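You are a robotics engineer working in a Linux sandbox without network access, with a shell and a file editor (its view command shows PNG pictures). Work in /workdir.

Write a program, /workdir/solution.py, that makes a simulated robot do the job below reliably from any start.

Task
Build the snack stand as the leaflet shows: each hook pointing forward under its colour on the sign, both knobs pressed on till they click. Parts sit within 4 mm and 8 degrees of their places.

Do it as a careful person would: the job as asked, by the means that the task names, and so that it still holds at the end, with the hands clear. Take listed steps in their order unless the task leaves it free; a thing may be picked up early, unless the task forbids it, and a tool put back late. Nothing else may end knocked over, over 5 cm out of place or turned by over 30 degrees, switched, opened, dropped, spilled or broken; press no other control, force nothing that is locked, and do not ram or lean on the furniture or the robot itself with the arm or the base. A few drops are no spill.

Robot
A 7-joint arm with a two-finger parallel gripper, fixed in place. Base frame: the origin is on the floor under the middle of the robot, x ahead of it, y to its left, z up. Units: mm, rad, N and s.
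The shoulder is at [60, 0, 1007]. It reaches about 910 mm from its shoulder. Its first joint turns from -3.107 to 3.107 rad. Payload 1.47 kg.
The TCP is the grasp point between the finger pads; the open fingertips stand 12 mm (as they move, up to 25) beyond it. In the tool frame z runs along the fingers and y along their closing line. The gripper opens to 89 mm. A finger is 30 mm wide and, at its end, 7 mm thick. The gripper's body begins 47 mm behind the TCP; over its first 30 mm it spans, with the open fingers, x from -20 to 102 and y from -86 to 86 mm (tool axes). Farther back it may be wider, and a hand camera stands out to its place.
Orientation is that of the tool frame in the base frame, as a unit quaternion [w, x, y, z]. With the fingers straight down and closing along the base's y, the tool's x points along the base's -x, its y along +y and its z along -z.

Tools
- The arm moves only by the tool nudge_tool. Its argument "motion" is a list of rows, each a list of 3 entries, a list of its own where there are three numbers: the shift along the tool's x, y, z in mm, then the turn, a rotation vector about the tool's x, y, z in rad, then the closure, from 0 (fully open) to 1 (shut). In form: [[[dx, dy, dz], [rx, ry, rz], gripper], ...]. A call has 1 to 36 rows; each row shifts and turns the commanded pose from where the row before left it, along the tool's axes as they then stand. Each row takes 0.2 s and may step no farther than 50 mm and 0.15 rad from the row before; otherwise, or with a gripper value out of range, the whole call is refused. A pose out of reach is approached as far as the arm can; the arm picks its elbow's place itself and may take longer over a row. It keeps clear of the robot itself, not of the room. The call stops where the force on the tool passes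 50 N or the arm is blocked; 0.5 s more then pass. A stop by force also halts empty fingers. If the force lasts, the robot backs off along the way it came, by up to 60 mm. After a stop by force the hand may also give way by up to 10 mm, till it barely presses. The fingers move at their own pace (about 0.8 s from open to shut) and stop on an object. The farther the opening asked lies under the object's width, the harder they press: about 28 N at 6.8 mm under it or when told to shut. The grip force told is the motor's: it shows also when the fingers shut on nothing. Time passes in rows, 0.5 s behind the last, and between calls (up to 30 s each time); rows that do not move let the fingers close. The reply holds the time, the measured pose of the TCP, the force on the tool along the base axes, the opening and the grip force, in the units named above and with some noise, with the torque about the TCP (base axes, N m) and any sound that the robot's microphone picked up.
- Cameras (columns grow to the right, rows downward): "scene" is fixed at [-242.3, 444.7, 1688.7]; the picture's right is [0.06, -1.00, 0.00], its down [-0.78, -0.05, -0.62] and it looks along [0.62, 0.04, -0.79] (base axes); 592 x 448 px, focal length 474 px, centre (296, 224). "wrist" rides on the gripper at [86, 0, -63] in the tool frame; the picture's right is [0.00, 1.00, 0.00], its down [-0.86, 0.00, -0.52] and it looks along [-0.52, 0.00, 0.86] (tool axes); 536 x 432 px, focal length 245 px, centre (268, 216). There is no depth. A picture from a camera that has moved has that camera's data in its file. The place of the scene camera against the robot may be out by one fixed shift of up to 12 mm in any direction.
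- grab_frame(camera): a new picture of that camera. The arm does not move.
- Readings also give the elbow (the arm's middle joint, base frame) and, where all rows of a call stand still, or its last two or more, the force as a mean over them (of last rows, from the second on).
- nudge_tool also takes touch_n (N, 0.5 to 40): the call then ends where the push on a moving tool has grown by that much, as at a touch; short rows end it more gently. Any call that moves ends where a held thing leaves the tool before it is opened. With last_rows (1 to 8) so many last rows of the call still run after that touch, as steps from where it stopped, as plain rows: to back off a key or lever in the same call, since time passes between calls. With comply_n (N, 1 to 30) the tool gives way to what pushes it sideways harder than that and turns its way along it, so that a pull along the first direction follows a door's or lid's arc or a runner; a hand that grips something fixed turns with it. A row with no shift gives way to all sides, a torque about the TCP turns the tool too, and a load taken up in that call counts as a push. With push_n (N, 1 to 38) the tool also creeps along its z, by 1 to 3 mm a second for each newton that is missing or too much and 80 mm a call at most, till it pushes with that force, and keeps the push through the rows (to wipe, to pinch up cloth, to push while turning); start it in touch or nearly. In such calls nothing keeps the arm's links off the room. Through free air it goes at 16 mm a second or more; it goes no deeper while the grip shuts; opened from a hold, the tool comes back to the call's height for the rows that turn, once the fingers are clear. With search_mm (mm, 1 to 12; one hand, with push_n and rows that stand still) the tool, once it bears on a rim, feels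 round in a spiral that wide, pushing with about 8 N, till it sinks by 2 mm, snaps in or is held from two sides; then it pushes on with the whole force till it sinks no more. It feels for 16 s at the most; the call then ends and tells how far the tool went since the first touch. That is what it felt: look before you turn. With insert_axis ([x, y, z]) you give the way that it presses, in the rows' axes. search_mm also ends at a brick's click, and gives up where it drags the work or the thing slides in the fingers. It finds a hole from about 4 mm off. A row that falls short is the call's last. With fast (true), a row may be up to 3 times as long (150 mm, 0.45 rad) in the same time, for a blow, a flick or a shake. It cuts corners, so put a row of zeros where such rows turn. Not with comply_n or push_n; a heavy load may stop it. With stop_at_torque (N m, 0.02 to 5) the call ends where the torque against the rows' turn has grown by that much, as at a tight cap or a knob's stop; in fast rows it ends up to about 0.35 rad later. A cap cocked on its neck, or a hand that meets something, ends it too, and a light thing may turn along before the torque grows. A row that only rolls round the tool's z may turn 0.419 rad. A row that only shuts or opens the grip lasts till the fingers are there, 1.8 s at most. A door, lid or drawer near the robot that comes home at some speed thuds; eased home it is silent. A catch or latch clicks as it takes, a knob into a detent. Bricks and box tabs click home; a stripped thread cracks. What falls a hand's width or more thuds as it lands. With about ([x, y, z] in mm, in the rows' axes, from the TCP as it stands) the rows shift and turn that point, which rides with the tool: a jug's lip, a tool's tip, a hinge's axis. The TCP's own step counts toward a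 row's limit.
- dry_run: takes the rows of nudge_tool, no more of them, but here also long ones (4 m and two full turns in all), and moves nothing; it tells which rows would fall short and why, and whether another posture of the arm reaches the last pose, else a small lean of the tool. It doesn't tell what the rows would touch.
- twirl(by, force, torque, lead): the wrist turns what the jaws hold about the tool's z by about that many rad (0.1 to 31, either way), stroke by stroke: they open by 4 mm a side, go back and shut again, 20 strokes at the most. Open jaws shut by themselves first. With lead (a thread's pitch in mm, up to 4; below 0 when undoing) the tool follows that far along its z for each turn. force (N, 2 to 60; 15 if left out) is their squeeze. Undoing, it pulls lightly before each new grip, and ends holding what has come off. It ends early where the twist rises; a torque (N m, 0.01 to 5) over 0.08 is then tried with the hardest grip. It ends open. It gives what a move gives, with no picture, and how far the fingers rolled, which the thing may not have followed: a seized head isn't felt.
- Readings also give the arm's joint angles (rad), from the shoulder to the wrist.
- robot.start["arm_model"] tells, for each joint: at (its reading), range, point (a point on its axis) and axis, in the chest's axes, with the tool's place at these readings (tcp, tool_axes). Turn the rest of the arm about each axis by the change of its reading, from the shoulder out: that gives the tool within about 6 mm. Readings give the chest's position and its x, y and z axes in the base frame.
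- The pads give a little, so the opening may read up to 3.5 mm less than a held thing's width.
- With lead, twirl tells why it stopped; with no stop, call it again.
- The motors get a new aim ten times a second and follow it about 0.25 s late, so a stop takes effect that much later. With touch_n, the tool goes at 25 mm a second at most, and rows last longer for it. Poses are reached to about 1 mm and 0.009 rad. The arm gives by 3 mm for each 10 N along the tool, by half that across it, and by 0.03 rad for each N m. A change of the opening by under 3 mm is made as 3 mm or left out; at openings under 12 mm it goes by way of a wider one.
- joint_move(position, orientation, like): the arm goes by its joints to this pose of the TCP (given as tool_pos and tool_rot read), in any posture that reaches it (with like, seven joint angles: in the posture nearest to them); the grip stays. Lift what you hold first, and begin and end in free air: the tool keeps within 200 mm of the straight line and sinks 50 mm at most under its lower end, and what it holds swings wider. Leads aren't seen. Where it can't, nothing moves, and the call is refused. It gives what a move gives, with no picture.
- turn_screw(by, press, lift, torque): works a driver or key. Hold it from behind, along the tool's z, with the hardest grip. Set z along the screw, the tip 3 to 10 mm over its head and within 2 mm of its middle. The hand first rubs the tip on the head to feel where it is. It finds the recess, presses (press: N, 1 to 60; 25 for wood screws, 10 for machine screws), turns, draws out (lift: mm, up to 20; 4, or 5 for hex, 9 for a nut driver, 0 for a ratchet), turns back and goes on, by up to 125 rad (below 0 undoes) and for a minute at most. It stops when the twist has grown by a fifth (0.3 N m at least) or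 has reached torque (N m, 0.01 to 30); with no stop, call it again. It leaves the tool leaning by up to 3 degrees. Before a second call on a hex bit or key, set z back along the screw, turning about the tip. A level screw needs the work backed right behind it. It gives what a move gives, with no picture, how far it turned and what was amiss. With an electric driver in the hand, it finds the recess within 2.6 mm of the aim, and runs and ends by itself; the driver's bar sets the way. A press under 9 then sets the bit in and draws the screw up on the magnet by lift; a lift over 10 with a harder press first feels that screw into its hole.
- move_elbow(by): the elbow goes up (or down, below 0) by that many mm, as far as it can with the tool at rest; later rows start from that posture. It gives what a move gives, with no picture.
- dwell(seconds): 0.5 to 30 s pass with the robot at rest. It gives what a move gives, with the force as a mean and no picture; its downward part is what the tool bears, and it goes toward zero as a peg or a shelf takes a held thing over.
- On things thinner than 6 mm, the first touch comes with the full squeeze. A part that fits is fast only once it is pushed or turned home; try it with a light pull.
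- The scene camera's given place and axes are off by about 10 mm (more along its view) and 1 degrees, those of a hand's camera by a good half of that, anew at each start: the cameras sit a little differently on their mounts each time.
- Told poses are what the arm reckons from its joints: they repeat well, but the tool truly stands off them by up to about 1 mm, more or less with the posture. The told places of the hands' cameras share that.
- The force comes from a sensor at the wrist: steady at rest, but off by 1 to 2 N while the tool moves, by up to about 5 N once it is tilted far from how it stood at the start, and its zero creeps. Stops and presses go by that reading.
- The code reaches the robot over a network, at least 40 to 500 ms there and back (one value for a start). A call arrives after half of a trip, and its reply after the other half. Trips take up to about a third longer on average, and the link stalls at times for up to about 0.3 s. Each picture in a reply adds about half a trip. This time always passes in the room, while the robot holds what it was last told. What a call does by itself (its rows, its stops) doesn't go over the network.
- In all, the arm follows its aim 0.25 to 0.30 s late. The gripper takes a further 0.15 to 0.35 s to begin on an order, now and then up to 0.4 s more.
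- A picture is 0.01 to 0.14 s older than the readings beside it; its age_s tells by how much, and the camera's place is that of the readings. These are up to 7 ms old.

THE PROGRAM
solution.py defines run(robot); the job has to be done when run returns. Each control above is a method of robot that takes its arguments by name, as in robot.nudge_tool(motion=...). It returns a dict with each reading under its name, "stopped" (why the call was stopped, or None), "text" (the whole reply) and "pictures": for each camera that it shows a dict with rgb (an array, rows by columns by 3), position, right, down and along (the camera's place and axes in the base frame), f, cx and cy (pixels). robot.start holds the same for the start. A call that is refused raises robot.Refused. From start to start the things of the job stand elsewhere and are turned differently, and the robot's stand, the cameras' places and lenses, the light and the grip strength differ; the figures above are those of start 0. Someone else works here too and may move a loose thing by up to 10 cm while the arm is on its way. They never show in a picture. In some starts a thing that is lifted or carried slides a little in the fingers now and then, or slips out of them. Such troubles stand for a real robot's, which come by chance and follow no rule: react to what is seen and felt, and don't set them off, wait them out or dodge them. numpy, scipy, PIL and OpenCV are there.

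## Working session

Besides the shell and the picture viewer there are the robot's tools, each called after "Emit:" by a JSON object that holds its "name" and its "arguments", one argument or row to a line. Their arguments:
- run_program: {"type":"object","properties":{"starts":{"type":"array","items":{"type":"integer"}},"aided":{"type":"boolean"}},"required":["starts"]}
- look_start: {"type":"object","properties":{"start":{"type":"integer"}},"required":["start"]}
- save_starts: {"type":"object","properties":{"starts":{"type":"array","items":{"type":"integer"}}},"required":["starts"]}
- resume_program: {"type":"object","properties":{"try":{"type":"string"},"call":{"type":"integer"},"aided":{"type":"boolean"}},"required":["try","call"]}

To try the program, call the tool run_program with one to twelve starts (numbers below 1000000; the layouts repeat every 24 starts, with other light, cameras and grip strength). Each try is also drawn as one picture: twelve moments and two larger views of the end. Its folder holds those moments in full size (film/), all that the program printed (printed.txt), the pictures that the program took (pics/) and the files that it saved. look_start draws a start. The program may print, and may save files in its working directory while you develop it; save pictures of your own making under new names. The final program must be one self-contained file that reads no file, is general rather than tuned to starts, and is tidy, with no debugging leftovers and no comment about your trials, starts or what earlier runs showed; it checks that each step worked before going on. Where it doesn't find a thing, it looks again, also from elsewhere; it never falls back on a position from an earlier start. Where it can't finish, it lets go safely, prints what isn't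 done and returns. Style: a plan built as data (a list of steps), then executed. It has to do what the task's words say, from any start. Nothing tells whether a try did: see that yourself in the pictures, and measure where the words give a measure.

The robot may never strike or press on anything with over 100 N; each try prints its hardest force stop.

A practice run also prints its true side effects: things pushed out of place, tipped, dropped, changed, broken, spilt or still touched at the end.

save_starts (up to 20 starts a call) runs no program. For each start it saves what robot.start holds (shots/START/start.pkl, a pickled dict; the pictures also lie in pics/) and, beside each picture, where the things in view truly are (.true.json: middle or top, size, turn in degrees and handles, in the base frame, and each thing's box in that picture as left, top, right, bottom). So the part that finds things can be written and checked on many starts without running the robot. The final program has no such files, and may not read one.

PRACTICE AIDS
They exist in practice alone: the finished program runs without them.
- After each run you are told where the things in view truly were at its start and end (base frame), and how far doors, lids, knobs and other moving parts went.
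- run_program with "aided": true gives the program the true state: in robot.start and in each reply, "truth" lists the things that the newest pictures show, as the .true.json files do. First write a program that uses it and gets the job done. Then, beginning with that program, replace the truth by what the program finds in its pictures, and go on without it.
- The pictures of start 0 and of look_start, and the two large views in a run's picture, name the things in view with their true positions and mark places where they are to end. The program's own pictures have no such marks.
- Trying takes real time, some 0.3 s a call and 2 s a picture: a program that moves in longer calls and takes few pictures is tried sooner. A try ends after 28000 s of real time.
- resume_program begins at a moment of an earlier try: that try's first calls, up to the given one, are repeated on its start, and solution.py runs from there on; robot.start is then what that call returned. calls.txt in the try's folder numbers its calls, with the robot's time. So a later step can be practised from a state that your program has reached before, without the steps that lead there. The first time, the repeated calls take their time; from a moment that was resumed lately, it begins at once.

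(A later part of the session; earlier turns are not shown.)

```bash
cd /workdir/dev; sed -n 1,330p p7_job.py
```

```text
# ---------------------------------------------------------------- the job

SURE, SEEN, FAINT, CHANCE = 0.5, 0.4, 0.28, 0.22
TABLE_AREA = np.array([(-560, -190), (560, 260)])
SWEEP = [(-290, -40), (0, -60), (290, -40), (-170, 120), (170, 120)]
HOPS = [(0, 0), (0, 1.3), (0, -1.3), (1.5, 0), (-1.5, 0), (0, 2.6), (0, -2.6)]
PATCH = Shape([Block((-130, -90, 0), (130, 90, 1))])
STAND_FRONT = Shape([Block((-135, STAND_Y - 20, RAIL_SEAT), (135, STAND_Y - 19, KNOB_SEAT))])


class Part(Body):
    """A part of the kit. Its pose is None while it is lost; views are those it was last seen in."""

    def __init__(self, kind, kept=None):
        super().__init__(kind.shape, None)
        self.kind, self.kept, self.views, self.fallen = kind, kept, [], False


@dataclass(eq=False)
class Seat:
    """A part's place in the stand. It goes on over the given points of other seats."""
    name: str
    part: Part
    spot: tuple
    over: list = field(default_factory=list)
    give: float = 0.0
    hue: float = None
    filled: bool = False


def hue_of(views, points, others):
    """The hue, as an angle, that the points show in the views; None where none shows them."""
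    colours = np.vstack([sample(view.soft, view.project(points)[None])[0][view.shows(points, others)]
                         for view in views])
    if len(colours) < len(points) / 2:
        return None
    red, green, blue = (colours / (colours.sum(1, keepdims=True) + 20)).mean(0)
    return math.atan2(math.sqrt(3) * (green - blue), 2 * red - green - blue)


def patch_of(xs, ys, zs):
    return np.array(list(itertools.product(xs, ys, zs)), float)


HOOK_FACES = np.vstack([patch_of((-11.2, 11.2), (-5, 0, 5), (-4, -8)), patch_of((-6, 0, 6), (-5, 0, 5), [0.4]),
                        patch_of((-6, 0, 6), (-10, 10), (-6, -12))])


class Job:
    """What is known of the room, and the work done in it."""

    def __init__(self, robot, seats):
        self.arm, self.seats = Arm(robot), seats
        self.board = self.leaflet = self.camera = self.grasp = None
        self.leaflet_at, self.overview = LEAFLET_AT, []

    # ------------------------------------------------------------ getting about

    @property
    def parts(self):
        return [seat.part for seat in self.seats]

    @property
    def held(self):
        return next((part for part in self.parts if part.held), None)

    def place(self, seat):
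        return self.board.pose @ frame(seat.spot)

    def others(self, part=None):
        """The board, the leaflet and all other parts whose poses are known."""
        return [self.board, self.leaflet, *(p for p in self.parts if p.pose is not None and p is not part)]

    def world(self, part=None):
        return World(self.board.pose, [body for body in self.others(part)[1:] if not body.held])

    def hand(self):
        opening = round(self.arm.opening)
        return hand_hull(opening, opening) + self.held.hull if self.held else hand_hull(opening, opening)

    def travel(self, goal):
        """Goes to a pose by a clear route; tells whether there was one."""
        hand, world = self.hand(), self.world()
        corners = route(self.arm.pose, goal, hand, world)
        for corner in corners or ():
            if world.room(hand, self.arm.pose)[0] > 15:
                self.arm.straighten()
            self.arm.move(corner)
        return corners is not None

    def reach(self, goal):
        """Goes to a pose, by way of home if the joints have to be unwound; tells whether it got there."""
        for attempt in range(3):
            if attempt > 1 or (self.arm.twist > 1.5 and not self.held):
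                self.go_home()
            with suppress(FellShort):
                return self.travel(goal)
        return False

    def go(self, goal):
        if not self.reach(goal):
            raise Trouble("no clear way for the arm")

    def home(self):
        return self.board.pose @ frame((0, -60, 360), tool_axes(math.pi / 2, 0.45))

    def go_home(self):
        """Goes high over the board, and takes the posture with the elbow up."""
        for _ in range(3):
            with suppress(FellShort):
                if self.travel(self.home()):
                    break
                self.arm.rise(20, 5, touch_n=4)
        if self.arm.twist > 0.7 and self.world().room(self.hand(), self.arm.pose, 50)[0] >= 50:
            self.arm.swing_to(self.home())

    # ------------------------------------------------------------ looking

    def look(self):
        self.camera = self.arm.look()
        return self.camera

    def look_at(self, body, earlier=(), others=None, side=np.zeros(3)):
        """A picture of a body from close by, and from another side than the earlier ones."""
        others = self.others(body) if others is None else others
        nearest = 140 + 0.8 * body.shape.radius
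        eyes = [view.eye for view in earlier]
        for tool in viewpoints(self.camera, body, others, self.hand(), self.world(), nearest, eyes, side)[:8]:
            if self.reach(tool):
                return self.look()
        raise Trouble("no way to a viewpoint")

    def look_down(self, spot, earlier):
        return self.look_at(Body(PATCH, self.board.pose @ frame((*spot, 6))), earlier, self.others()[1:])

    def find_board(self, views, heights, area):
        guesses = [guess for z in heights for guess in
                   scan(views, [], BOARD_PLAN, [frame()], frame(z * UP), area, 4, 3, lambda points: 0)]
        boards = [Body(BOARD, pose) for _, pose in sorted(guesses, key=lambda guess: -guess[0])[:8]]
        for board in boards:
            fit(views, [board], [Freedom(board, (15, 15, 20), (0.015, 0.015, 0.03))], reach=10)
        self.board = max(boards, key=lambda board: support(views, board)[0])
        self.board.pose = frame(self.board.pose[:3, 3]) @ spin(bearing_of(self.board.pose[:3, 0]))
        self.lay_out()

    def lay_out(self):
        """Takes the leaflet and the parts that have holders to be where the board has them."""
        self.leaflet = Body(LEAFLET, self.board.pose @ self.leaflet_at)
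        for part in self.parts:
            part.pose = part.kept and self.board.pose @ frame(part.kept)

    def find_leaflet(self, views):
        for slack in (15, 4):
            freedom = Freedom(self.leaflet, (slack, slack / 3, 0), (0, 0, 0.015), axes=self.board.pose[:3, :3])
            fit(views, [self.leaflet], [freedom], [self.board], slack + 2)
        self.leaflet_at = inverse(self.board.pose) @ self.leaflet.pose

    def calibrate(self, views, reach):
        """Fits the board's pose and the wrist camera's mount together."""
        freedoms = [Freedom(self.arm.mount, [6] * 3, [0.008] * 3), Freedom(self.board, [6] * 3, (0, 0, 0.01))]
        fit(views, [self.board], freedoms, self.others(), reach)
        self.lay_out()

    def survey(self):
        """Finds the board, first in the scene picture and then from all sides with the wrist camera."""
        scene = self.arm.picture("scene", Mount())
        self.find_board([scene], range(660, 861, 30), [(-300, -800), (850, 800)])
        self.find_leaflet([scene])
        self.arm.rise(max(0, self.home()[2, 3] - self.arm.pose[2, 3]), 30)
        self.arm.swing_to(self.home()) or self.arm.move(self.home())
        views, (*middle, height) = [self.look()], self.board.pose[:3, 3]
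        self.find_board(views, height + np.arange(-40, 41, 20), np.add(middle, [[-90], [90]]))
        for spot in SWEEP + SWEEP[:3]:
            views.append(self.look_down(spot, views[1:]))
            self.calibrate(views, 16)
        self.calibrate(views, 5)
        if support(views, self.board, self.others())[0] < SEEN:
            raise Trouble("the board is not found")
        fit([scene], [self.board], [Freedom(scene.mount, [10] * 3, [0.015] * 3)], self.others(), 20)
        self.find_leaflet([scene, *views])
        lenses = [inverse(view.tool) @ view.told for view in views]
        self.arm.lens = reduce(lambda mean, k: blend(mean, lenses[k], 1 / (k + 1)), range(len(lenses)), lenses[0])
        self.overview = views[1:]

    def refit(self, part, views, slack=2.5):
        """Fits a part that stands in the room; gives the share and the count of its edges that show."""
        size = np.ptp(part.shape.corners, axis=0)
        turns = np.minimum(0.12, 2 * slack / np.sqrt(dot(size, size) - size ** 2))
        fit(views, [part], [Freedom(part, [slack] * 3, turns, part.shape.middle)], self.others(part))
        return support(views, part, self.others(part))

    def guesses(self, part, views, area):
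        """Poses within an area where the views suggest a part, and where there is room for it."""
        found = scan(views, self.others(part), part.shape, part.kind.rests, self.board.pose, area, 1.5, count=4)
        return [pose for _, pose in found if part.shape.hull.gaps(pose, self.world(part).things)[0] > -5]

    def likeliest(self, part, views, poses, handicap=0.0):
        """Fits a part from each pose and keeps the best, the first being favoured; gives its support."""
        tries = []
        for part.pose in poses:
            share, count = self.refit(part, views)
            tries.append(((share - CHANCE - handicap * bool(tries)) * count, share, part.pose))
        _, share, part.pose = max(tries, key=lambda t: t[0])
        return share

    def bed_down(self, part, views):
        """Takes a part to lie on the ground, where the views bear that out as well as its free pose."""
        bedded = Body(part.shape, part.kind.laid_down(part.pose, self.world(part)))
        if distance(part.pose, bedded.pose, part.shape.radius) < 6:
            freedom = Freedom(bedded, (1, 1, 0), (0, 0, 1 / part.shape.radius), part.shape.middle, np.eye(3))
            fit(views, [bedded], [freedom], self.others(part), 4)
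            if support(views, bedded, self.others(part))[0] > support(views, part, self.others(part))[0] - 0.04:
                part.pose = bedded.pose

    def identify(self, part):
        """Looks at where a part is thought to be; tells whether it is there or lies close by."""
        thought, expected, views = part.pose, bool(part.views), []
        area = apply(inverse(self.board.pose), part.middle)[:2] + [[-110], [110]]
        for attempt in range(3):
            aim, latest = part.middle, part.pose
            views.append(self.look_at(part, views))
            views.append(self.look_at(part, views))
            share = self.likeliest(part, views, [thought])
            if share < SURE or not expected:
                poses = [thought, latest, *self.guesses(part, views, area)[:5]]
                poses += [turned_about(pose, part.shape.middle, math.pi * UP) for pose in poses]
                share = self.likeliest(part, views, poses, 0.08 * expected)
                if part.kind is KNOBS:
                    poses = [part.pose, *KNOBS.ways_to_lie(part.pose, self.world(part))]
                    share = self.likeliest(part, views, poses, 0.08 * expected)
            centred = norm(part.middle - aim) < 25
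            if (centred and (share > SEEN or attempt)) or (share < FAINT and not expected):
                break
        stayed = expected and norm(part.middle - apply(thought, part.shape.middle)) < 6
        part.views = views if centred and share > (FAINT if stayed else SEEN) else []
        self.bed_down(part, views)
        return bool(part.views)

    def locate(self, part):
        """Makes sure of a part's pose; where it is not as thought, searches the table."""
        self.arm.set_opening(FULL_OPENING)
        if part.pose is not None and self.identify(part):
            return
        tried = []
        for _ in range(3):
            part.pose, views, self.overview = None, self.overview, []
            if not views:
                self.go_home()
                for spot in SWEEP:
                    views.append(self.look_down(spot, views))
            fresh = (pose for pose in self.guesses(part, views, TABLE_AREA)
                     if all(norm((pose - other)[:3, 3]) > 40 for other in tried))
            for part.pose in itertools.islice(fresh, 3):
                tried.append(part.pose)
                if self.identify(part):
                    self.overview = views
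                    return
        part.pose = None
        raise Missing(f"a {part.kind.name} is not found")

    def take_stock(self):
        """Finds the loose parts."""
        for part in self.parts:
            if part.kept:
                part.views = self.overview
        for part in self.parts:
            if part.pose is None:
                self.locate(part)
        self.overview = []

    def read_sign(self):
        """Reads the colour of the sign's field over each hook's seat."""
        sign = next(part for part in self.parts if part.kind is SIGNS)
        seats, views = [seat for seat in self.seats if seat.part.kind is HOOKS], []
        self.locate(sign)
        for _ in range(4):
            views.append(self.look_at(sign, views, side=-sign.pose[:3, 1]))
            fields = [patch_of(seat.spot[0] + np.linspace(-30, 30, 9), [-3], (27, 44, 61)) for seat in seats]
            hues = [hue_of(views, apply(sign.pose, points), self.others()) for points in fields]
            if None not in hues and all(abs(wrap(a - b)) > 0.35 for a, b in itertools.combinations(hues, 2)):
                for seat, hue in zip(seats, hues):
                    seat.hue = hue
                return
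        raise Trouble("the sign's colours do not show")

    def facing(self, seat):
        """Of the poses that look alike for a seat's part, the one that is most as the seat has it."""
        poses = seat.part.pose @ seat.part.kind.twins
        return poses[distance(self.place(seat), poses).argmin()]

    def seated(self, seat):
        """Whether a part, as last seen, sits in its seat."""
        off = inverse(self.place(seat)) @ self.facing(seat)
        off[2, 3] -= np.clip(off[2, 3], 0, seat.give)
        return norm(off[:3, 3]) < 3.2 and norm(rotvec(off)) < 0.14

    def check(self, kinds):
        """Looks some kinds of parts over; one that is out of its seat is fitted again if it lies open."""
        views, stand = [], Body(STAND_FRONT, self.board.pose)
        for _ in range(2):
            views.append(self.look_at(stand, views, side=-self.board.pose[:3, 1]))
        for seat in self.seats:
            part, known = seat.part, seat.part.pose
            if part.kind in kinds and not (self.likeliest(part, views, [known]) > SEEN and self.seated(seat)):
                part.pose, part.views = known, views
                if not (self.identify(part) and self.seated(seat)):
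                    seat.filled = self.seats[-1].filled
                    part.pose = known if seat.filled else part.pose
                    raise Trouble(f"the {seat.name} is not seen in its place")

    # ------------------------------------------------------------ handling

    def widest(self, pinch, tool, part):
        """An opening that leaves the fingers room, both to the part and to all else."""
        gaps = {wider: self.world(part).room(pinch.hull(wider, APPROACH), tool, 8)[0] for wider in (0, 8, 16)}
        return pinch.width + pinch.room + max(wider for wider in gaps if gaps[wider] > gaps[0] - 0.5)

    def approach(self, part, tool):
        """Goes to a pose close to a part, and makes sure that the part has not been moved meanwhile."""
        self.go(tool)
        before, view = part.middle, self.look()
        self.refit(part, [*part.views, view])
        if support([view], part, self.others(part))[0] < FAINT:
            if not self.identify(part) or norm(part.middle - before) > 5:
                raise Trouble(f"the {part.kind.name} is not where it was")
            self.go(tool)

    def pick(self, part, transfer):
```

```bash
cd /workdir/dev; sed -n 330,610p p7_job.py; cat debug.py trace.py
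```

```text
    def pick(self, part, transfer):
        """Takes a part, and lifts it clear."""
        back, before = frame(-APPROACH * UP), part.pose
        opening = self.widest(transfer.pinch, transfer.take, part)
        self.arm.set_opening(opening)
        self.approach(part, transfer.take @ back)
        point = transfer.take @ inverse(transfer.grip) @ frame(transfer.pinch.point)
        take = shifted(transfer.take, ((part.pose @ inverse(before) @ point)[:3, 3] - point[:3, 3]) * [1, 1, 0.5])
        self.arm.move(take @ back)
        if not self.arm.move(take, stride=4, touch_n=4) and distance(self.arm.pose, take) > 3:
            self.arm.move(take @ back)
            raise Trouble(f"the fingers met something on the way to the {part.kind.name}")
        self.arm.set_opening(0)
        if not -3.6 < self.arm.opening - transfer.pinch.width < 2:
            self.arm.set_opening(opening)
            self.arm.move(take @ back)
            raise Trouble(f"the fingers did not close on the {part.kind.name}")
        rise = self.world(part).clear_height(part.shape, part.pose) + STANDOFF
        part.pose, part.held, part.views, self.grasp = inverse(transfer.grip), True, [], transfer
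        self.arm.clicked = False
        if not self.arm.rise(rise, 5, touch_n=12):
            raise Trouble(f"the {part.kind.name} does not lift")

    def refit_held(self, part):
        """Looks how the part sits in the fingers; gives the picture, and how far the part was off."""
        view, tries, taken = self.look(), [], inverse(self.grasp.grip)
        stiff = min(0.04, 1 / part.shape.radius)
        for start, slack, handicap in ((taken, 1, 0), (part.pose, 1, 0.02), (part.pose, 7, 0.05)):
            trial = Body(part.shape, start, True)
            pivot = apply(inverse(start) @ taken, self.grasp.pinch.point)
            freedom = Freedom(trial, (slack, 0.6, 0.7 * slack), (stiff, slack / 45, stiff), pivot, np.eye(3))
            fit([view], [trial], [freedom], self.others(part), 5 + 3 * slack)
            share, count = support([view], trial, self.others(part))
            tries.append(((share - CHANCE - handicap) * count, trial.pose))
        before, part.pose = part.pose, max(tries, key=lambda t: t[0])[1]
        return view, distance(before, part.pose, part.shape.radius)

    def misplacement(self, over, view):
        """How the points that a part goes on over stand off their places: a shift and a turn on the level."""
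        if not over:
            return frame()
        wanted, found = [], []
        for seat, point in over:
            trial = Body(seat.part.shape, self.facing(seat))
            fit([view], [trial], [Freedom(trial, (1, 1, 0.3), (0, 0, 0.004))], self.others(seat.part), 5)
            wanted.append(apply(self.place(seat), point))
            found.append(apply(trial.pose, point))
        yaw = wrap(bearing_of(found[-1] - found[0]) - bearing_of(wanted[-1] - wanted[0]))
        return frame(np.mean(found, 0) * [1, 1, 0]) @ spin(yaw) @ frame(np.mean(wanted, 0) * [-1, -1, 0])

    def lower(self, part, goal, rise):
        """Lowers a part, slowly where it enters and where it lands, till it bears; gives the height left."""
        def height():
            return (self.arm.pose @ part.pose)[2, 3] - goal[2, 3]

        for end, stride in ((max(rise - 16, 8), 1.6), (8, 5), (-9, 1.6)):
            way = height() - end
            if way > 0 and not self.arm.rise(-way, stride, touch_n=4):
                break
        return height()

    def put(self, part, goal, over=(), give=0.0):
        """Carries the held part over a goal, lines it up by sight, lowers it and lets go."""
        rise = self.world().clear_height(part.shape, goal)
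        above = shifted(goal, (rise + STANDOFF) * UP)
        if self.reach(shifted(above, -50 * self.board.pose[:3, 1] * bool(rise > 10)) @ inverse(part.pose)):
            self.refit_held(part)
        for hop in HOPS:
            for _ in range(3):
                self.go(above @ inverse(part.pose))
                view, off = self.refit_held(part)
                if off < 3:
                    break
            target = shifted(self.misplacement(over, view) @ goal, self.board.pose[:3, :2] @ hop)
            tool = shifted(target, rise * UP) @ inverse(part.pose)
            self.arm.move(tool, stride=4, touch_n=4)
            entries = [apply(self.place(seat), point) for seat, point in over] or [target[:3, 3]]
            entries = np.array(entries) * [1, 1, 0] + target[2, 3] * UP
            self.arm.line_up(tool, apply(part.pose @ inverse(target), entries))
            if self.lower(part, goal, rise) < give + 4:
                return self.let_go(part, goal)
            self.arm.rise(above[2, 3] - (self.arm.pose @ part.pose)[2, 3], 8)
        raise Trouble(f"the {part.kind.name} does not go in")

    def let_go(self, part, pose):
        self.arm.set_opening(self.widest(self.grasp.pinch, self.arm.pose, part))
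        part.pose, part.held, part.views = pose, False, [self.camera]
        self.arm.move(self.arm.aim @ frame(-APPROACH * UP), stride=12)

    def set_aside(self, part, goals, later):
        """Puts a part down where the goals will be easy to reach from."""
        self.locate(part)
        detour = best_detour(part.kind, part.pose, goals, self.world(part), later)
        if detour.goal is None:
            raise Trouble(f"no grip on the {part.kind.name}")
        self.pick(part, detour)
        self.put(part, detour.goal)

    def secure_knobs(self):
        """Brings in any knob that might roll off the board, or could not be taken once the stand is up."""
        stand = [Body(seat.part.shape, self.place(seat)) for seat in self.seats if seat.part.kind is not KNOBS]
        later = World(self.board.pose, [self.leaflet, *stand])
        for seat in self.seats[len(stand):]:
            part, goals = seat.part, self.place(seat) @ KNOBS.twins
            inside = (np.abs(apply(inverse(self.board.pose), part.middle)[:2]) < BOARD_HALF - 22).all()
            if not inside or best_transfer(KNOBS, part.pose, goals, later).cost > AWKWARD:
                self.set_aside(part, goals, later)

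    def free(self, part, goals):
        """Sets aside a loose part that bars the way to this one."""
        loose = [seat for seat in self.seats if not seat.filled and seat.part is not part and seat.part.views]
        for seat in sorted(loose, key=lambda seat: norm(seat.part.middle - part.middle)):
            world = World(self.board.pose, [body for body in self.others(part)[1:] if body is not seat.part])
            if best_detour(part.kind, part.pose, goals, world, world).goal is not None:
                return self.set_aside(seat.part, self.place(seat) @ seat.part.kind.twins, self.world(seat.part))
        raise Trouble(f"no grip on the {part.kind.name}")

    def find_for(self, seat):
        """Locates the part for a seat; hooks change seats till this one has the hook of its colour."""
        for _ in range(6):
            part = seat.part
            self.locate(part)
            if part.kind is not HOOKS:
                return part
            hue = hue_of(part.views, apply(part.pose, HOOK_FACES), self.others())
            if hue is not None:
                empty = [other for other in self.seats if other.part.kind is HOOKS and not other.filled]
                match = min(empty, key=lambda other: abs(wrap(other.hue - hue)))
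                seat.part, match.part = match.part, part
                if match is seat:
                    return part
        raise Trouble(f"no hook has the colour for the {seat.name}")

    def install(self, seat):
        """Brings a part to its seat, by way of another grip where one grip cannot do it."""
        for _ in range(5):
            part, place = self.find_for(seat), self.place(seat)
            if self.seated(seat):
                seat.filled = True
                return
            kind, world, goals = part.kind, self.world(part), place @ part.kind.twins
            transfer = best_transfer(kind, part.pose, goals, world)
            if transfer.cost > AWKWARD:
                detour = best_detour(kind, part.pose, goals, world, world, [place @ spin(math.pi)])
                transfer = min(transfer, detour, key=cost_of)
            if transfer.goal is None:
                self.free(part, goals)
                continue
            self.pick(part, transfer)
            onto_stand = norm((transfer.goal - place)[:2, 3]) < 1
            self.put(part, transfer.goal, seat.over if onto_stand else (), seat.give)
        raise Trouble(f"the {seat.name} does not stay in its place")

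    def press(self, seat):
        """Presses a knob straight down with the side of the shut fingers, harder and harder, till it clicks."""
        if not self.arm.clicked:
            tool = pressing_pose(apply(seat.part.pose, KNOB_LENGTH * UP), self.world(seat.part))
            if tool is None:
                raise Trouble(f"no way to press the {seat.name}")
            self.arm.set_opening(0)
            self.go(shifted(tool, 15 * UP))
            self.arm.line_up(shifted(tool, 15 * UP), [np.zeros(3)])
            if not self.arm.move(shifted(tool, -6 * UP), stride=1.5, touch_n=3):
                for force in (14, 22, 30, 35, 38):
                    if not self.arm.clicked:
                        self.arm.bear_down(force)
                self.arm.bear_down(1)
            self.arm.rise(20, 4)
        if not self.arm.clicked:
            self.locate(seat.part)
            seat.filled = self.seated(seat)
            raise Trouble(f"the {seat.name} did not click")
        self.arm.clicked = False

    def regroup(self):
        """Gets ready for a step: puts back a part that is still held, and goes home."""
        part = self.held
        if part and self.arm.opening < self.grasp.pinch.width - 3.6:
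            self.lose(part)
        elif part:
            self.put(part, self.grasp.take @ inverse(self.grasp.grip))
        if self.arm.lens is not None:
            self.go_home()
        for part in self.parts:
            if part.fallen:
                self.locate(part)
                part.fallen = False

    def lose(self, part):
        """Takes a part that left the fingers to be back in place if it was over one, else on the ground below."""
        pose = self.arm.pose @ part.pose
        places = [self.grasp.take @ inverse(self.grasp.grip), self.grasp.goal]
        below = self.world().grounded(part.shape, pose)
        part.pose = next((place for place in places if norm((place - pose)[:2, 3]) < 6), below)
        part.held, part.fallen, self.overview = False, True, []

    def leave(self):
        """Ends with empty fingers and the hand clear; what cannot be put back is set down where it is."""
        with suppress(Trouble):
            self.regroup()
        with suppress(Trouble):
            if part := self.held:
                self.arm.rise(-400, 5, touch_n=4)
                self.let_go(part, self.arm.pose @ part.pose)
            if self.arm.lens is not None:
                self.go_home()


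# ---------------------------------------------------------------- the plan

@dataclass(eq=False)
class Step:
    """An act of the job with its arguments. A step that gave a seat its part is undone if the part leaves."""
    what: str
    act: Callable
    args: tuple = ()
    seat: Seat = None
    tries: int = 7
    vital: bool = True


def make_seats():
    """The stand's seats in the leaflet's order."""
    tip, names = (0, 0, POST_LENGTH), ("left", "right")
    posts = [Seat(f"{name} post", Part(POSTS, kept), (x, STAND_Y, POST_SEAT))
             for name, kept, x in zip(names, POSTS_KEPT, SIDES)]
    tips = [(post, tip) for post in posts]
    rail = Seat("rail", Part(RAILS), (0, STAND_Y, RAIL_SEAT), tips)
    hooks = [Seat(f"{name} hook", Part(HOOKS, kept), (x, STAND_Y, HOOK_SEAT), [(rail, (x, 0, RAIL_HEIGHT))])
             for name, kept, x in zip(("left", "middle", "right"), HOOKS_KEPT, FIELDS)]
    sign = Seat("sign", Part(SIGNS, SIGN_KEPT), (0, STAND_Y, SIGN_SEAT), tips)
    knobs = [Seat(f"{name} knob", Part(KNOBS), (x, STAND_Y, KNOB_SEAT), [over], give=3)
             for name, x, over in zip(names, SIDES, tips)]
    return [*posts, rail, *hooks, sign, *knobs]


def make_plan(seats):
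    def fitting(kind):
        return [Step(f"fit the {seat.name}", Job.install, (seat,), seat) for seat in seats if seat.part.kind is kind]

    def pressing(seat):
        return Step(f"press the {seat.name} on", Job.press, (seat,), seat, tries=3, vital=False)

    return [Step("find the board", Job.survey, tries=3),
            Step("find the parts", Job.take_stock, tries=3),
            Step("secure the knobs", Job.secure_knobs, vital=False),
            Step("read the sign", Job.read_sign),
            *fitting(POSTS), *fitting(RAILS), *fitting(HOOKS),
            Step("check the hooks", Job.check, ([HOOKS],)),
            *fitting(SIGNS),
            *(step for fitted in fitting(KNOBS) for step in (fitted, pressing(fitted.seat))),
            Step("check the stand", Job.check, ([RAILS, HOOKS, SIGNS, KNOBS],), tries=2)]


def execute(job, plan):
    """Does the first step that is not done, till none is left or a vital one has no tries left."""
    done = []
    while (step := next((s for s in plan if s not in done and (s.tries > 0 or s.vital)), None)) and step.tries > 0:
        step.tries -= 1
        try:
            job.regroup()
            step.act(job, *step.args)
            done.append(step)
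        except Trouble as trouble:
            print(f"{step.what}: {trouble}")
            step.tries -= 2 * isinstance(trouble, Missing)
        done = [s for s in done if not s.seat or s.seat.filled]
    job.leave()
    return [step for step in plan if step not in done]


def run(robot):
    seats = make_seats()
    undone = execute(Job(robot, seats), make_plan(seats))
    print("not done: " + ", ".join(step.what for step in undone) if undone else "the stand is built")


import pickle as _pk, time as _time
np.set_printoptions(suppress=True,precision=2,linewidth=200)
class Spy:
    def __init__(s,r):
        s.r=r; s.start=r.start; s.Refused=r.Refused; s.n=0; s.last=r.start; s.truth=r.start.get('truth'); s.tag=''; s.quiet=False
    def __getattr__(s,name):
        f=getattr(s.r,name)
        def call(**k):
            o=f(**k); s.n+=1
            if o.get('truth'): s.truth=o['truth']
            if name=='grab_frame':
                o2=dict(o); o2['tool']=pose_in(s.last); o2['opening']=s.last['opening']; _pk.dump(o2,open(f'p{s.n:03d}.pkl','wb')); print(f'  #{s.n} picture',k['camera'])
            elif 'tool_pos' in o and name!='dry_run':
                s.last=o
                known=('time_s','tool_pos','tool_rot','ft_force','moment','opening','finger_force','joint angles','elbow','chest','joints allow','mean force')
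                extra=[l.replace('the force on the tool changed by as much as was asked; the commanded pose now lies on the row\'s line, as far along as the tool got','TOUCH') for l in o['text'].split('\n') if not l.startswith(known)]
                opt={a:b for a,b in k.items() if a not in('motion','position','orientation','like')}
                if not s.quiet: print(f"  #{s.n} {name[:5]}{len(k.get('motion',[]))} {opt or ''} t={o['time_s']} p={o['tool_pos']} F={o['ft_force']} M={o['moment']} o={o['opening']}/{o['finger_force']} q={np.round(o['joint angles'],1).tolist()} ez={o['elbow'][2]:.0f}",*extra)
            return o
        return call


# ---- dev tracing
_run=run
def _rel(job,p):
    d=inverse(job.board.pose)@p; return f"{d[:3,3].round(1).tolist()} {(rotvec(d)*1000).round().astype(int).tolist()}"
_names={'post':'stand post','rail':'hook rail','hook':'packet hook','sign':'snack sign','knob':'end knob'}
def _truth(job,part,pose):
    T=[t for t in (job.arm.robot.truth or []) if t['name']==_names[part.kind.name]]
    if not T or pose is None: return ''
    m=apply(pose,part.shape.middle); t=min(T,key=lambda t:norm(m-t['centre']))
    return f"| est-true {(job.board.pose[:3,:3].T@(m-t['centre'])).round(1).tolist()} true {apply(inverse(job.board.pose),t['centre']).round().tolist()} yaw {t['yaw']} tilt {t['tilt']}"
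def _wrap(cls,name,after,before=None):
    f=getattr(cls,name)
    def g(self,*a,**k):
        if before: before(self,*a,**k)
        r=f(self,*a,**k)
        if after: after(self,r,*a,**k)
        return r
    setattr(cls,name,g)
def _state(job,tag):
    _pk.dump(dict(board=job.board.pose,leaflet=job.leaflet.pose,mount=job.arm.mount.pose,lens=job.arm.lens,parts=[(p.kind.name,p.pose,p.held) for p in job.parts],views=[[v.n for v in p.views] for p in job.parts],overview=[v.n for v in job.overview],tag=tag,step=getattr(job,'step',None),closure=job.arm.closure,filled=[s.filled for s in job.seats],hues=[s.hue for s in job.seats]),open(f's{job.arm.robot.n:03d}_{tag}.pkl','wb'))
_wrap(Arm,'look',lambda a,v:setattr(v,'n',a.robot.n))
_wrap(Job,'find_board',lambda j,r,v,*a:print('BOARD',j.board.pose[:3,3],'yaw %.4f'%bearing_of(j.board.pose[:3,0]),'support %.2f'%support(v,j.board)[0]))
_wrap(Job,'calibrate',lambda j,r,v,*a:print('CAL',j.board.pose[:3,3],'yaw %.4f'%bearing_of(j.board.pose[:3,0]),'mount',j.arm.mount.pose[:3,3],rotvec(j.arm.mount.pose)*1000,'support %.2f'%support(v,j.board,j.others())[0]))
_wrap(Job,'survey',lambda j,r:(print('LEAFLET',_rel(j,j.leaflet.pose),'lens',j.arm.lens[:3,3]),_state(j,'survey')))
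_wrap(Job,'identify',lambda j,r,p:(print('IDENT',p.kind.name,r,_rel(j,p.pose),[round(float(support([v],p,j.others(p))[0]),2) for v in p.views],_truth(j,p,p.pose)),_state(j,'ident')))
_wrap(Job,'refit',lambda j,r,p,v,*a:print('      refit',p.kind.name,'%.2f/%d'%r,_rel(j,p.pose)))
_wrap(Job,'refit_held',lambda j,r,p:(print('HELD',p.kind.name,'off %.1f'%r[1],'vs grip',(p.pose@j.grasp.grip)[:3,3],rotvec(p.pose@j.grasp.grip)*1000,'%.2f/%d'%support([r[0]],p,j.others(p)),_truth(j,p,r[0].tool@p.pose)),_state(j,'held')))
_wrap(Job,'misplacement',lambda j,r,over,v:over and print('MISPLACED',[(j.board.pose[:3,:3].T@(apply(r@j.place(s),q)-apply(j.place(s),q)))[:2].round(1).tolist() for s,q in over]))
_wrap(Job,'lower',lambda j,r,p,g,rise:print('LOWERED left %.1f of %.0f'%(r,rise),_rel(j,j.arm.pose@p.pose)))
_wrap(Job,'pick',None,lambda j,p,t:print('PICK',p.kind.name,'cost %.1f'%t.cost,t.pinch.point,'spot',apply(inverse(t.grip),t.pinch.point).round().tolist(),'tilt %.2f -> %.2f'%(tilt_of(t.take),tilt_of(t.goal@t.grip)),'goal',_rel(j,t.goal)))
_wrap(Job,'find_leaflet',lambda j,r,v:print('LEAFLET',_rel(j,j.leaflet.pose),support(v,j.leaflet,[j.board])))
_wrap(Job,'go_home',None,lambda j:print('HOME twist %.1f'%j.arm.twist))
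_wrap(Job,'read_sign',lambda j,r:print('HUES',[s.hue and round(s.hue,2) for s in j.seats]))
_mk=make_plan
def make_plan(seats):
    plan=_mk(seats)
    for st in plan:
        def act(job,*a,st=st,f=st.act):
            job.step=st.what; print('=====',st.what,'call',job.arm.robot.n,'cpu %.0f'%_time.process_time())
            if job.arm.lens is not None: _state(job,'step')
            return f(job,*a)
        st.act=act
    return plan
_print=print
def print(*a,**k):
    with open('trace.txt','a') as f: _print(*a,file=f)
    if a and not str(a[0]).startswith((' ','BOARD','CAL','LEAF','IDENT','HELD','MISPL','LOWER','PICK','HUE','HOME','=====')): _print(*a)
def run(robot):
    try: _run(Spy(robot))
    except Exception:
        import traceback; print(traceback.format_exc())
```

```bash
cd /workdir/dev; cat env.py t_plan.py mkresume.py /tmp/sub.py tr.sh; ls; ls ../runs | tail -30
```

```text
for f in sorted(__import__('glob').glob('/workdir/dev/p[0-9]_*.py'))+['/workdir/dev/tools.py']: exec(compile(open(f).read(),f,'exec'))
exec(open('/workdir/dev/env.py').read())
def setup(n,flip=0):
    B=true_board(n); T=truth_of(n)
    fixed=[Body(LEAFLET,B@shifted(LEAFLET_AT,[{17:2.4,22:15,5:-21,6:21}.get(n,0),{17:-2.6}.get(n,0),0]))]
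    parts=[(POSTS,Body(POST,B@frame(a))) for a in POSTS_KEPT]
    for t in T:
        if t['name']=='hook rail': parts.append((RAILS,Body(RAIL,frame([*t['centre'][:2],t['centre'][2]-11],turn(UP*math.radians(t['yaw']))))))
    parts+=[(HOOKS,Body(HOOK,B@frame(HOOKS_KEPT[k]))) for k in (2,0,1)]+[(SIGNS,Body(SIGN,B@frame(SIGN_KEPT)))]
    for t in T:
        if t['name']=='end knob':
            A=turn(UP*(math.radians(t['yaw'])+flip))@turn(Y*math.radians(t['tilt'])); parts.append((KNOBS,Body(KNOB,frame(np.array(t['centre'])+.3*UP-A[:,2]*14,A))))
    seats=[(x,STAND_Y,POST_SEAT) for x in SIDES]+[(0,STAND_Y,RAIL_SEAT)]+[(x,STAND_Y,HOOK_SEAT) for x in FIELDS]+[(0,STAND_Y,SIGN_SEAT)]+[(x,STAND_Y,KNOB_SEAT) for x in SIDES]
    return B,fixed,parts,seats
def desc(B,tool):
    t=inverse(B)@tool; lr=lean_and_roll(tool)
    return f"{t[:3,3].round().astype(int).tolist()} tilt {tilt_of(tool):.2f} roll {lr[3]-bearing_of(B[:3,1]):.1f} s={strain(tool):.1f}"
def show(B,kind,p,tr,W,tag=''):
    put=tr.goal@tr.grip
    r0,r1=W.clear_height(kind.shape,p)+10,W.clear_height(kind.shape,tr.goal)+10
    hull=hand_hull(tr.pinch.width,tr.pinch.width)+kind.shape.hull.at(inverse(tr.grip))
    r=route(shifted(tr.take,r0*UP),shifted(put,r1*UP),hull,W)
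    print(f"   {tag}{kind.name} c={tr.cost:.1f} {tr.pinch.point if kind is not KNOBS else (tr.pinch.room,tr.pinch.skew)} | {desc(B,tr.take)} | {desc(B,put)} route {None if r is None else len(r)}")
if __name__=='__main__':
  for n in map(int,sys.argv[1:]):
    B,fixed,parts,seats=setup(n%100,math.pi*(n>=100)); print('START',n,len(parts),B[:3,3].round())
    later=World(B,fixed+[Body(k.shape,B@frame(s)) for (k,_),s in zip(parts,seats) if k is not KNOBS])
    for (kind,p),seat in list(zip(parts,seats))[7:]:
        goals=B@frame(seat)@kind.twins
        if not (np.abs(apply(inverse(B),p.middle)[:2])<BOARD_HALF-22).all() or best_transfer(kind,p.pose,goals,later).cost>7:
            W=World(B,fixed+[q for _,q in parts if q is not p]); d=best_detour(kind,p.pose,goals,W,later)
            if d.goal is None: print('   EARLY NONE',rel(B,p.pose))
            else: show(B,kind,p.pose,d,W,'early '); p.pose=d.goal
    for (kind,p),seat in zip(parts,seats):
        if kind is KNOBS or (kind in (RAILS,SIGNS) and n<100):
            W=World(B,fixed+[q for _,q in parts if q is not p]); goals=B@frame(seat)@kind.twins
            for _ in range(3):
                tr=best_transfer(kind,p.pose,goals,W)
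                if tr.cost>7:
                    d=best_detour(kind,p.pose,goals,W,W,[B@frame(seat)@spin(math.pi)])
                    if d.cost<tr.cost: show(B,kind,p.pose,d,W,'detour '); p.pose=d.goal; continue
                if tr.goal is None: print('   NONE',kind.name,rel(B,p.pose))
                elif tr.cost>1.5: show(B,kind,p.pose,tr,W)
                break
        p.pose=B@frame(seat)
        if kind is KNOBS:
            t=pressing_pose(apply(p.pose,30*UP),World(B,fixed+[q for _,q in parts if q is not p])); print('      press',t is not None and desc(B,t))
"""mkresume.py RUN CALL [extra.py]: a dev build that goes on from the last saved state at or before CALL"""
import sys,glob,pickle,base64,subprocess,re
run,call=sys.argv[1],int(sys.argv[2])
fs=[f for f in glob.glob(f'/workdir/runs/{run}/s[0-9]*.pkl') if int(re.search(r'/s(\d+)_',f).group(1))<=call]
import os
f=max(fs,key=lambda f:(int(re.search(r'/s(\d+)_',f).group(1)),os.path.getmtime(f))); s=pickle.load(open(f,'rb')); print(f,s.get('step'))
code=f'''
import base64 as _b
_S=_pk.loads(_b.b64decode({base64.b64encode(pickle.dumps(s))!r}))
def _restore(robot):
    seats=make_seats(); job=Job(robot,seats); s=_S
    job.board=Body(BOARD,s['board']); job.leaflet=Body(LEAFLET,s['leaflet']); job.arm.mount.pose=s['mount']; job.arm.lens=s['lens']
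    job.arm.closure=s.get('closure',0.0); job.look()
    for k,(seat,(n,p,h)) in enumerate(zip(seats,s['parts'])):
        seat.part.pose,seat.part.held=p,h; seat.part.views=[job.camera] if s['views'][k] else []
        if 'filled' in s: seat.filled,seat.hue=s['filled'][k],s['hues'][k]
    return job,seats
def _go(robot):
    job,seats=_restore(robot); plan=make_plan(seats); names=[p.what for p in plan]
    undone=execute(job,plan[names.index(_S['step']):])
    print("not done:",[u.what for u in undone])
def _run(robot): _go(robot)
'''
open('/tmp/resume.py','w').write(code)
subprocess.run(['/workdir/dev/build.sh','/tmp/resume.py',*sys.argv[3:]])
def sub(f,*pairs):
    f='/workdir/dev/'+f; s=open(f).read()
    for a,b in pairs:
        assert s.count(a)==1,(f,s.count(a),a)
        s=s.replace(a,b)
    open(f,'w').write(s)
def cut(f,start,end,new):
    """replace from the start marker up to (not including) the end marker"""
    f='/workdir/dev/'+f; s=open(f).read()
    assert s.count(start)==1,(s.count(start),start)
    i=s.index(start); j=s.index(end,i+len(start)) if end else len(s)
    open(f,'w').write(s[:i]+new+s[j:])
#!/bin/bash
# tr.sh run pattern n : trace lines from the first match of pattern on, compact
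grep -v "refit\|picture" /workdir/runs/$1/trace.txt | sed -n "/$2/,\$p" | head -${3:-40} | sed -e 's/ M=\[[^]]*\]//' -e "s/{'touch_n': \([0-9.]*\)}/T\1/" -e 's/, /,/g' -e 's/  */ /g' | cut -c1-${4:-210}
build.sh
debug.py
env.py
exp1.py
exp2.py
mkresume.py
mont.py
only_survey.py
p0_geom.py
p1_shape.py
p2_parts.py
p3_vision.py
p4_scan.py
p5_plan.py
p6_arm.py
p7_job.py
t_held.py
t_plan.py
tools.py
tr.sh
trace.py
007_start1
008_start2
009_start0
009_start2
010_start0
010_start2
011_start0
011_start2
012_start0
013_start0
014_start0
015_start0
016_start0
017_start0
018_start0
018_start17
018_start19
018_start3
019_start1
019_start12
019_start14
019_start17
019_start18
019_start2
019_start22
019_start23
019_start4
019_start5
019_start6
019_start7
```

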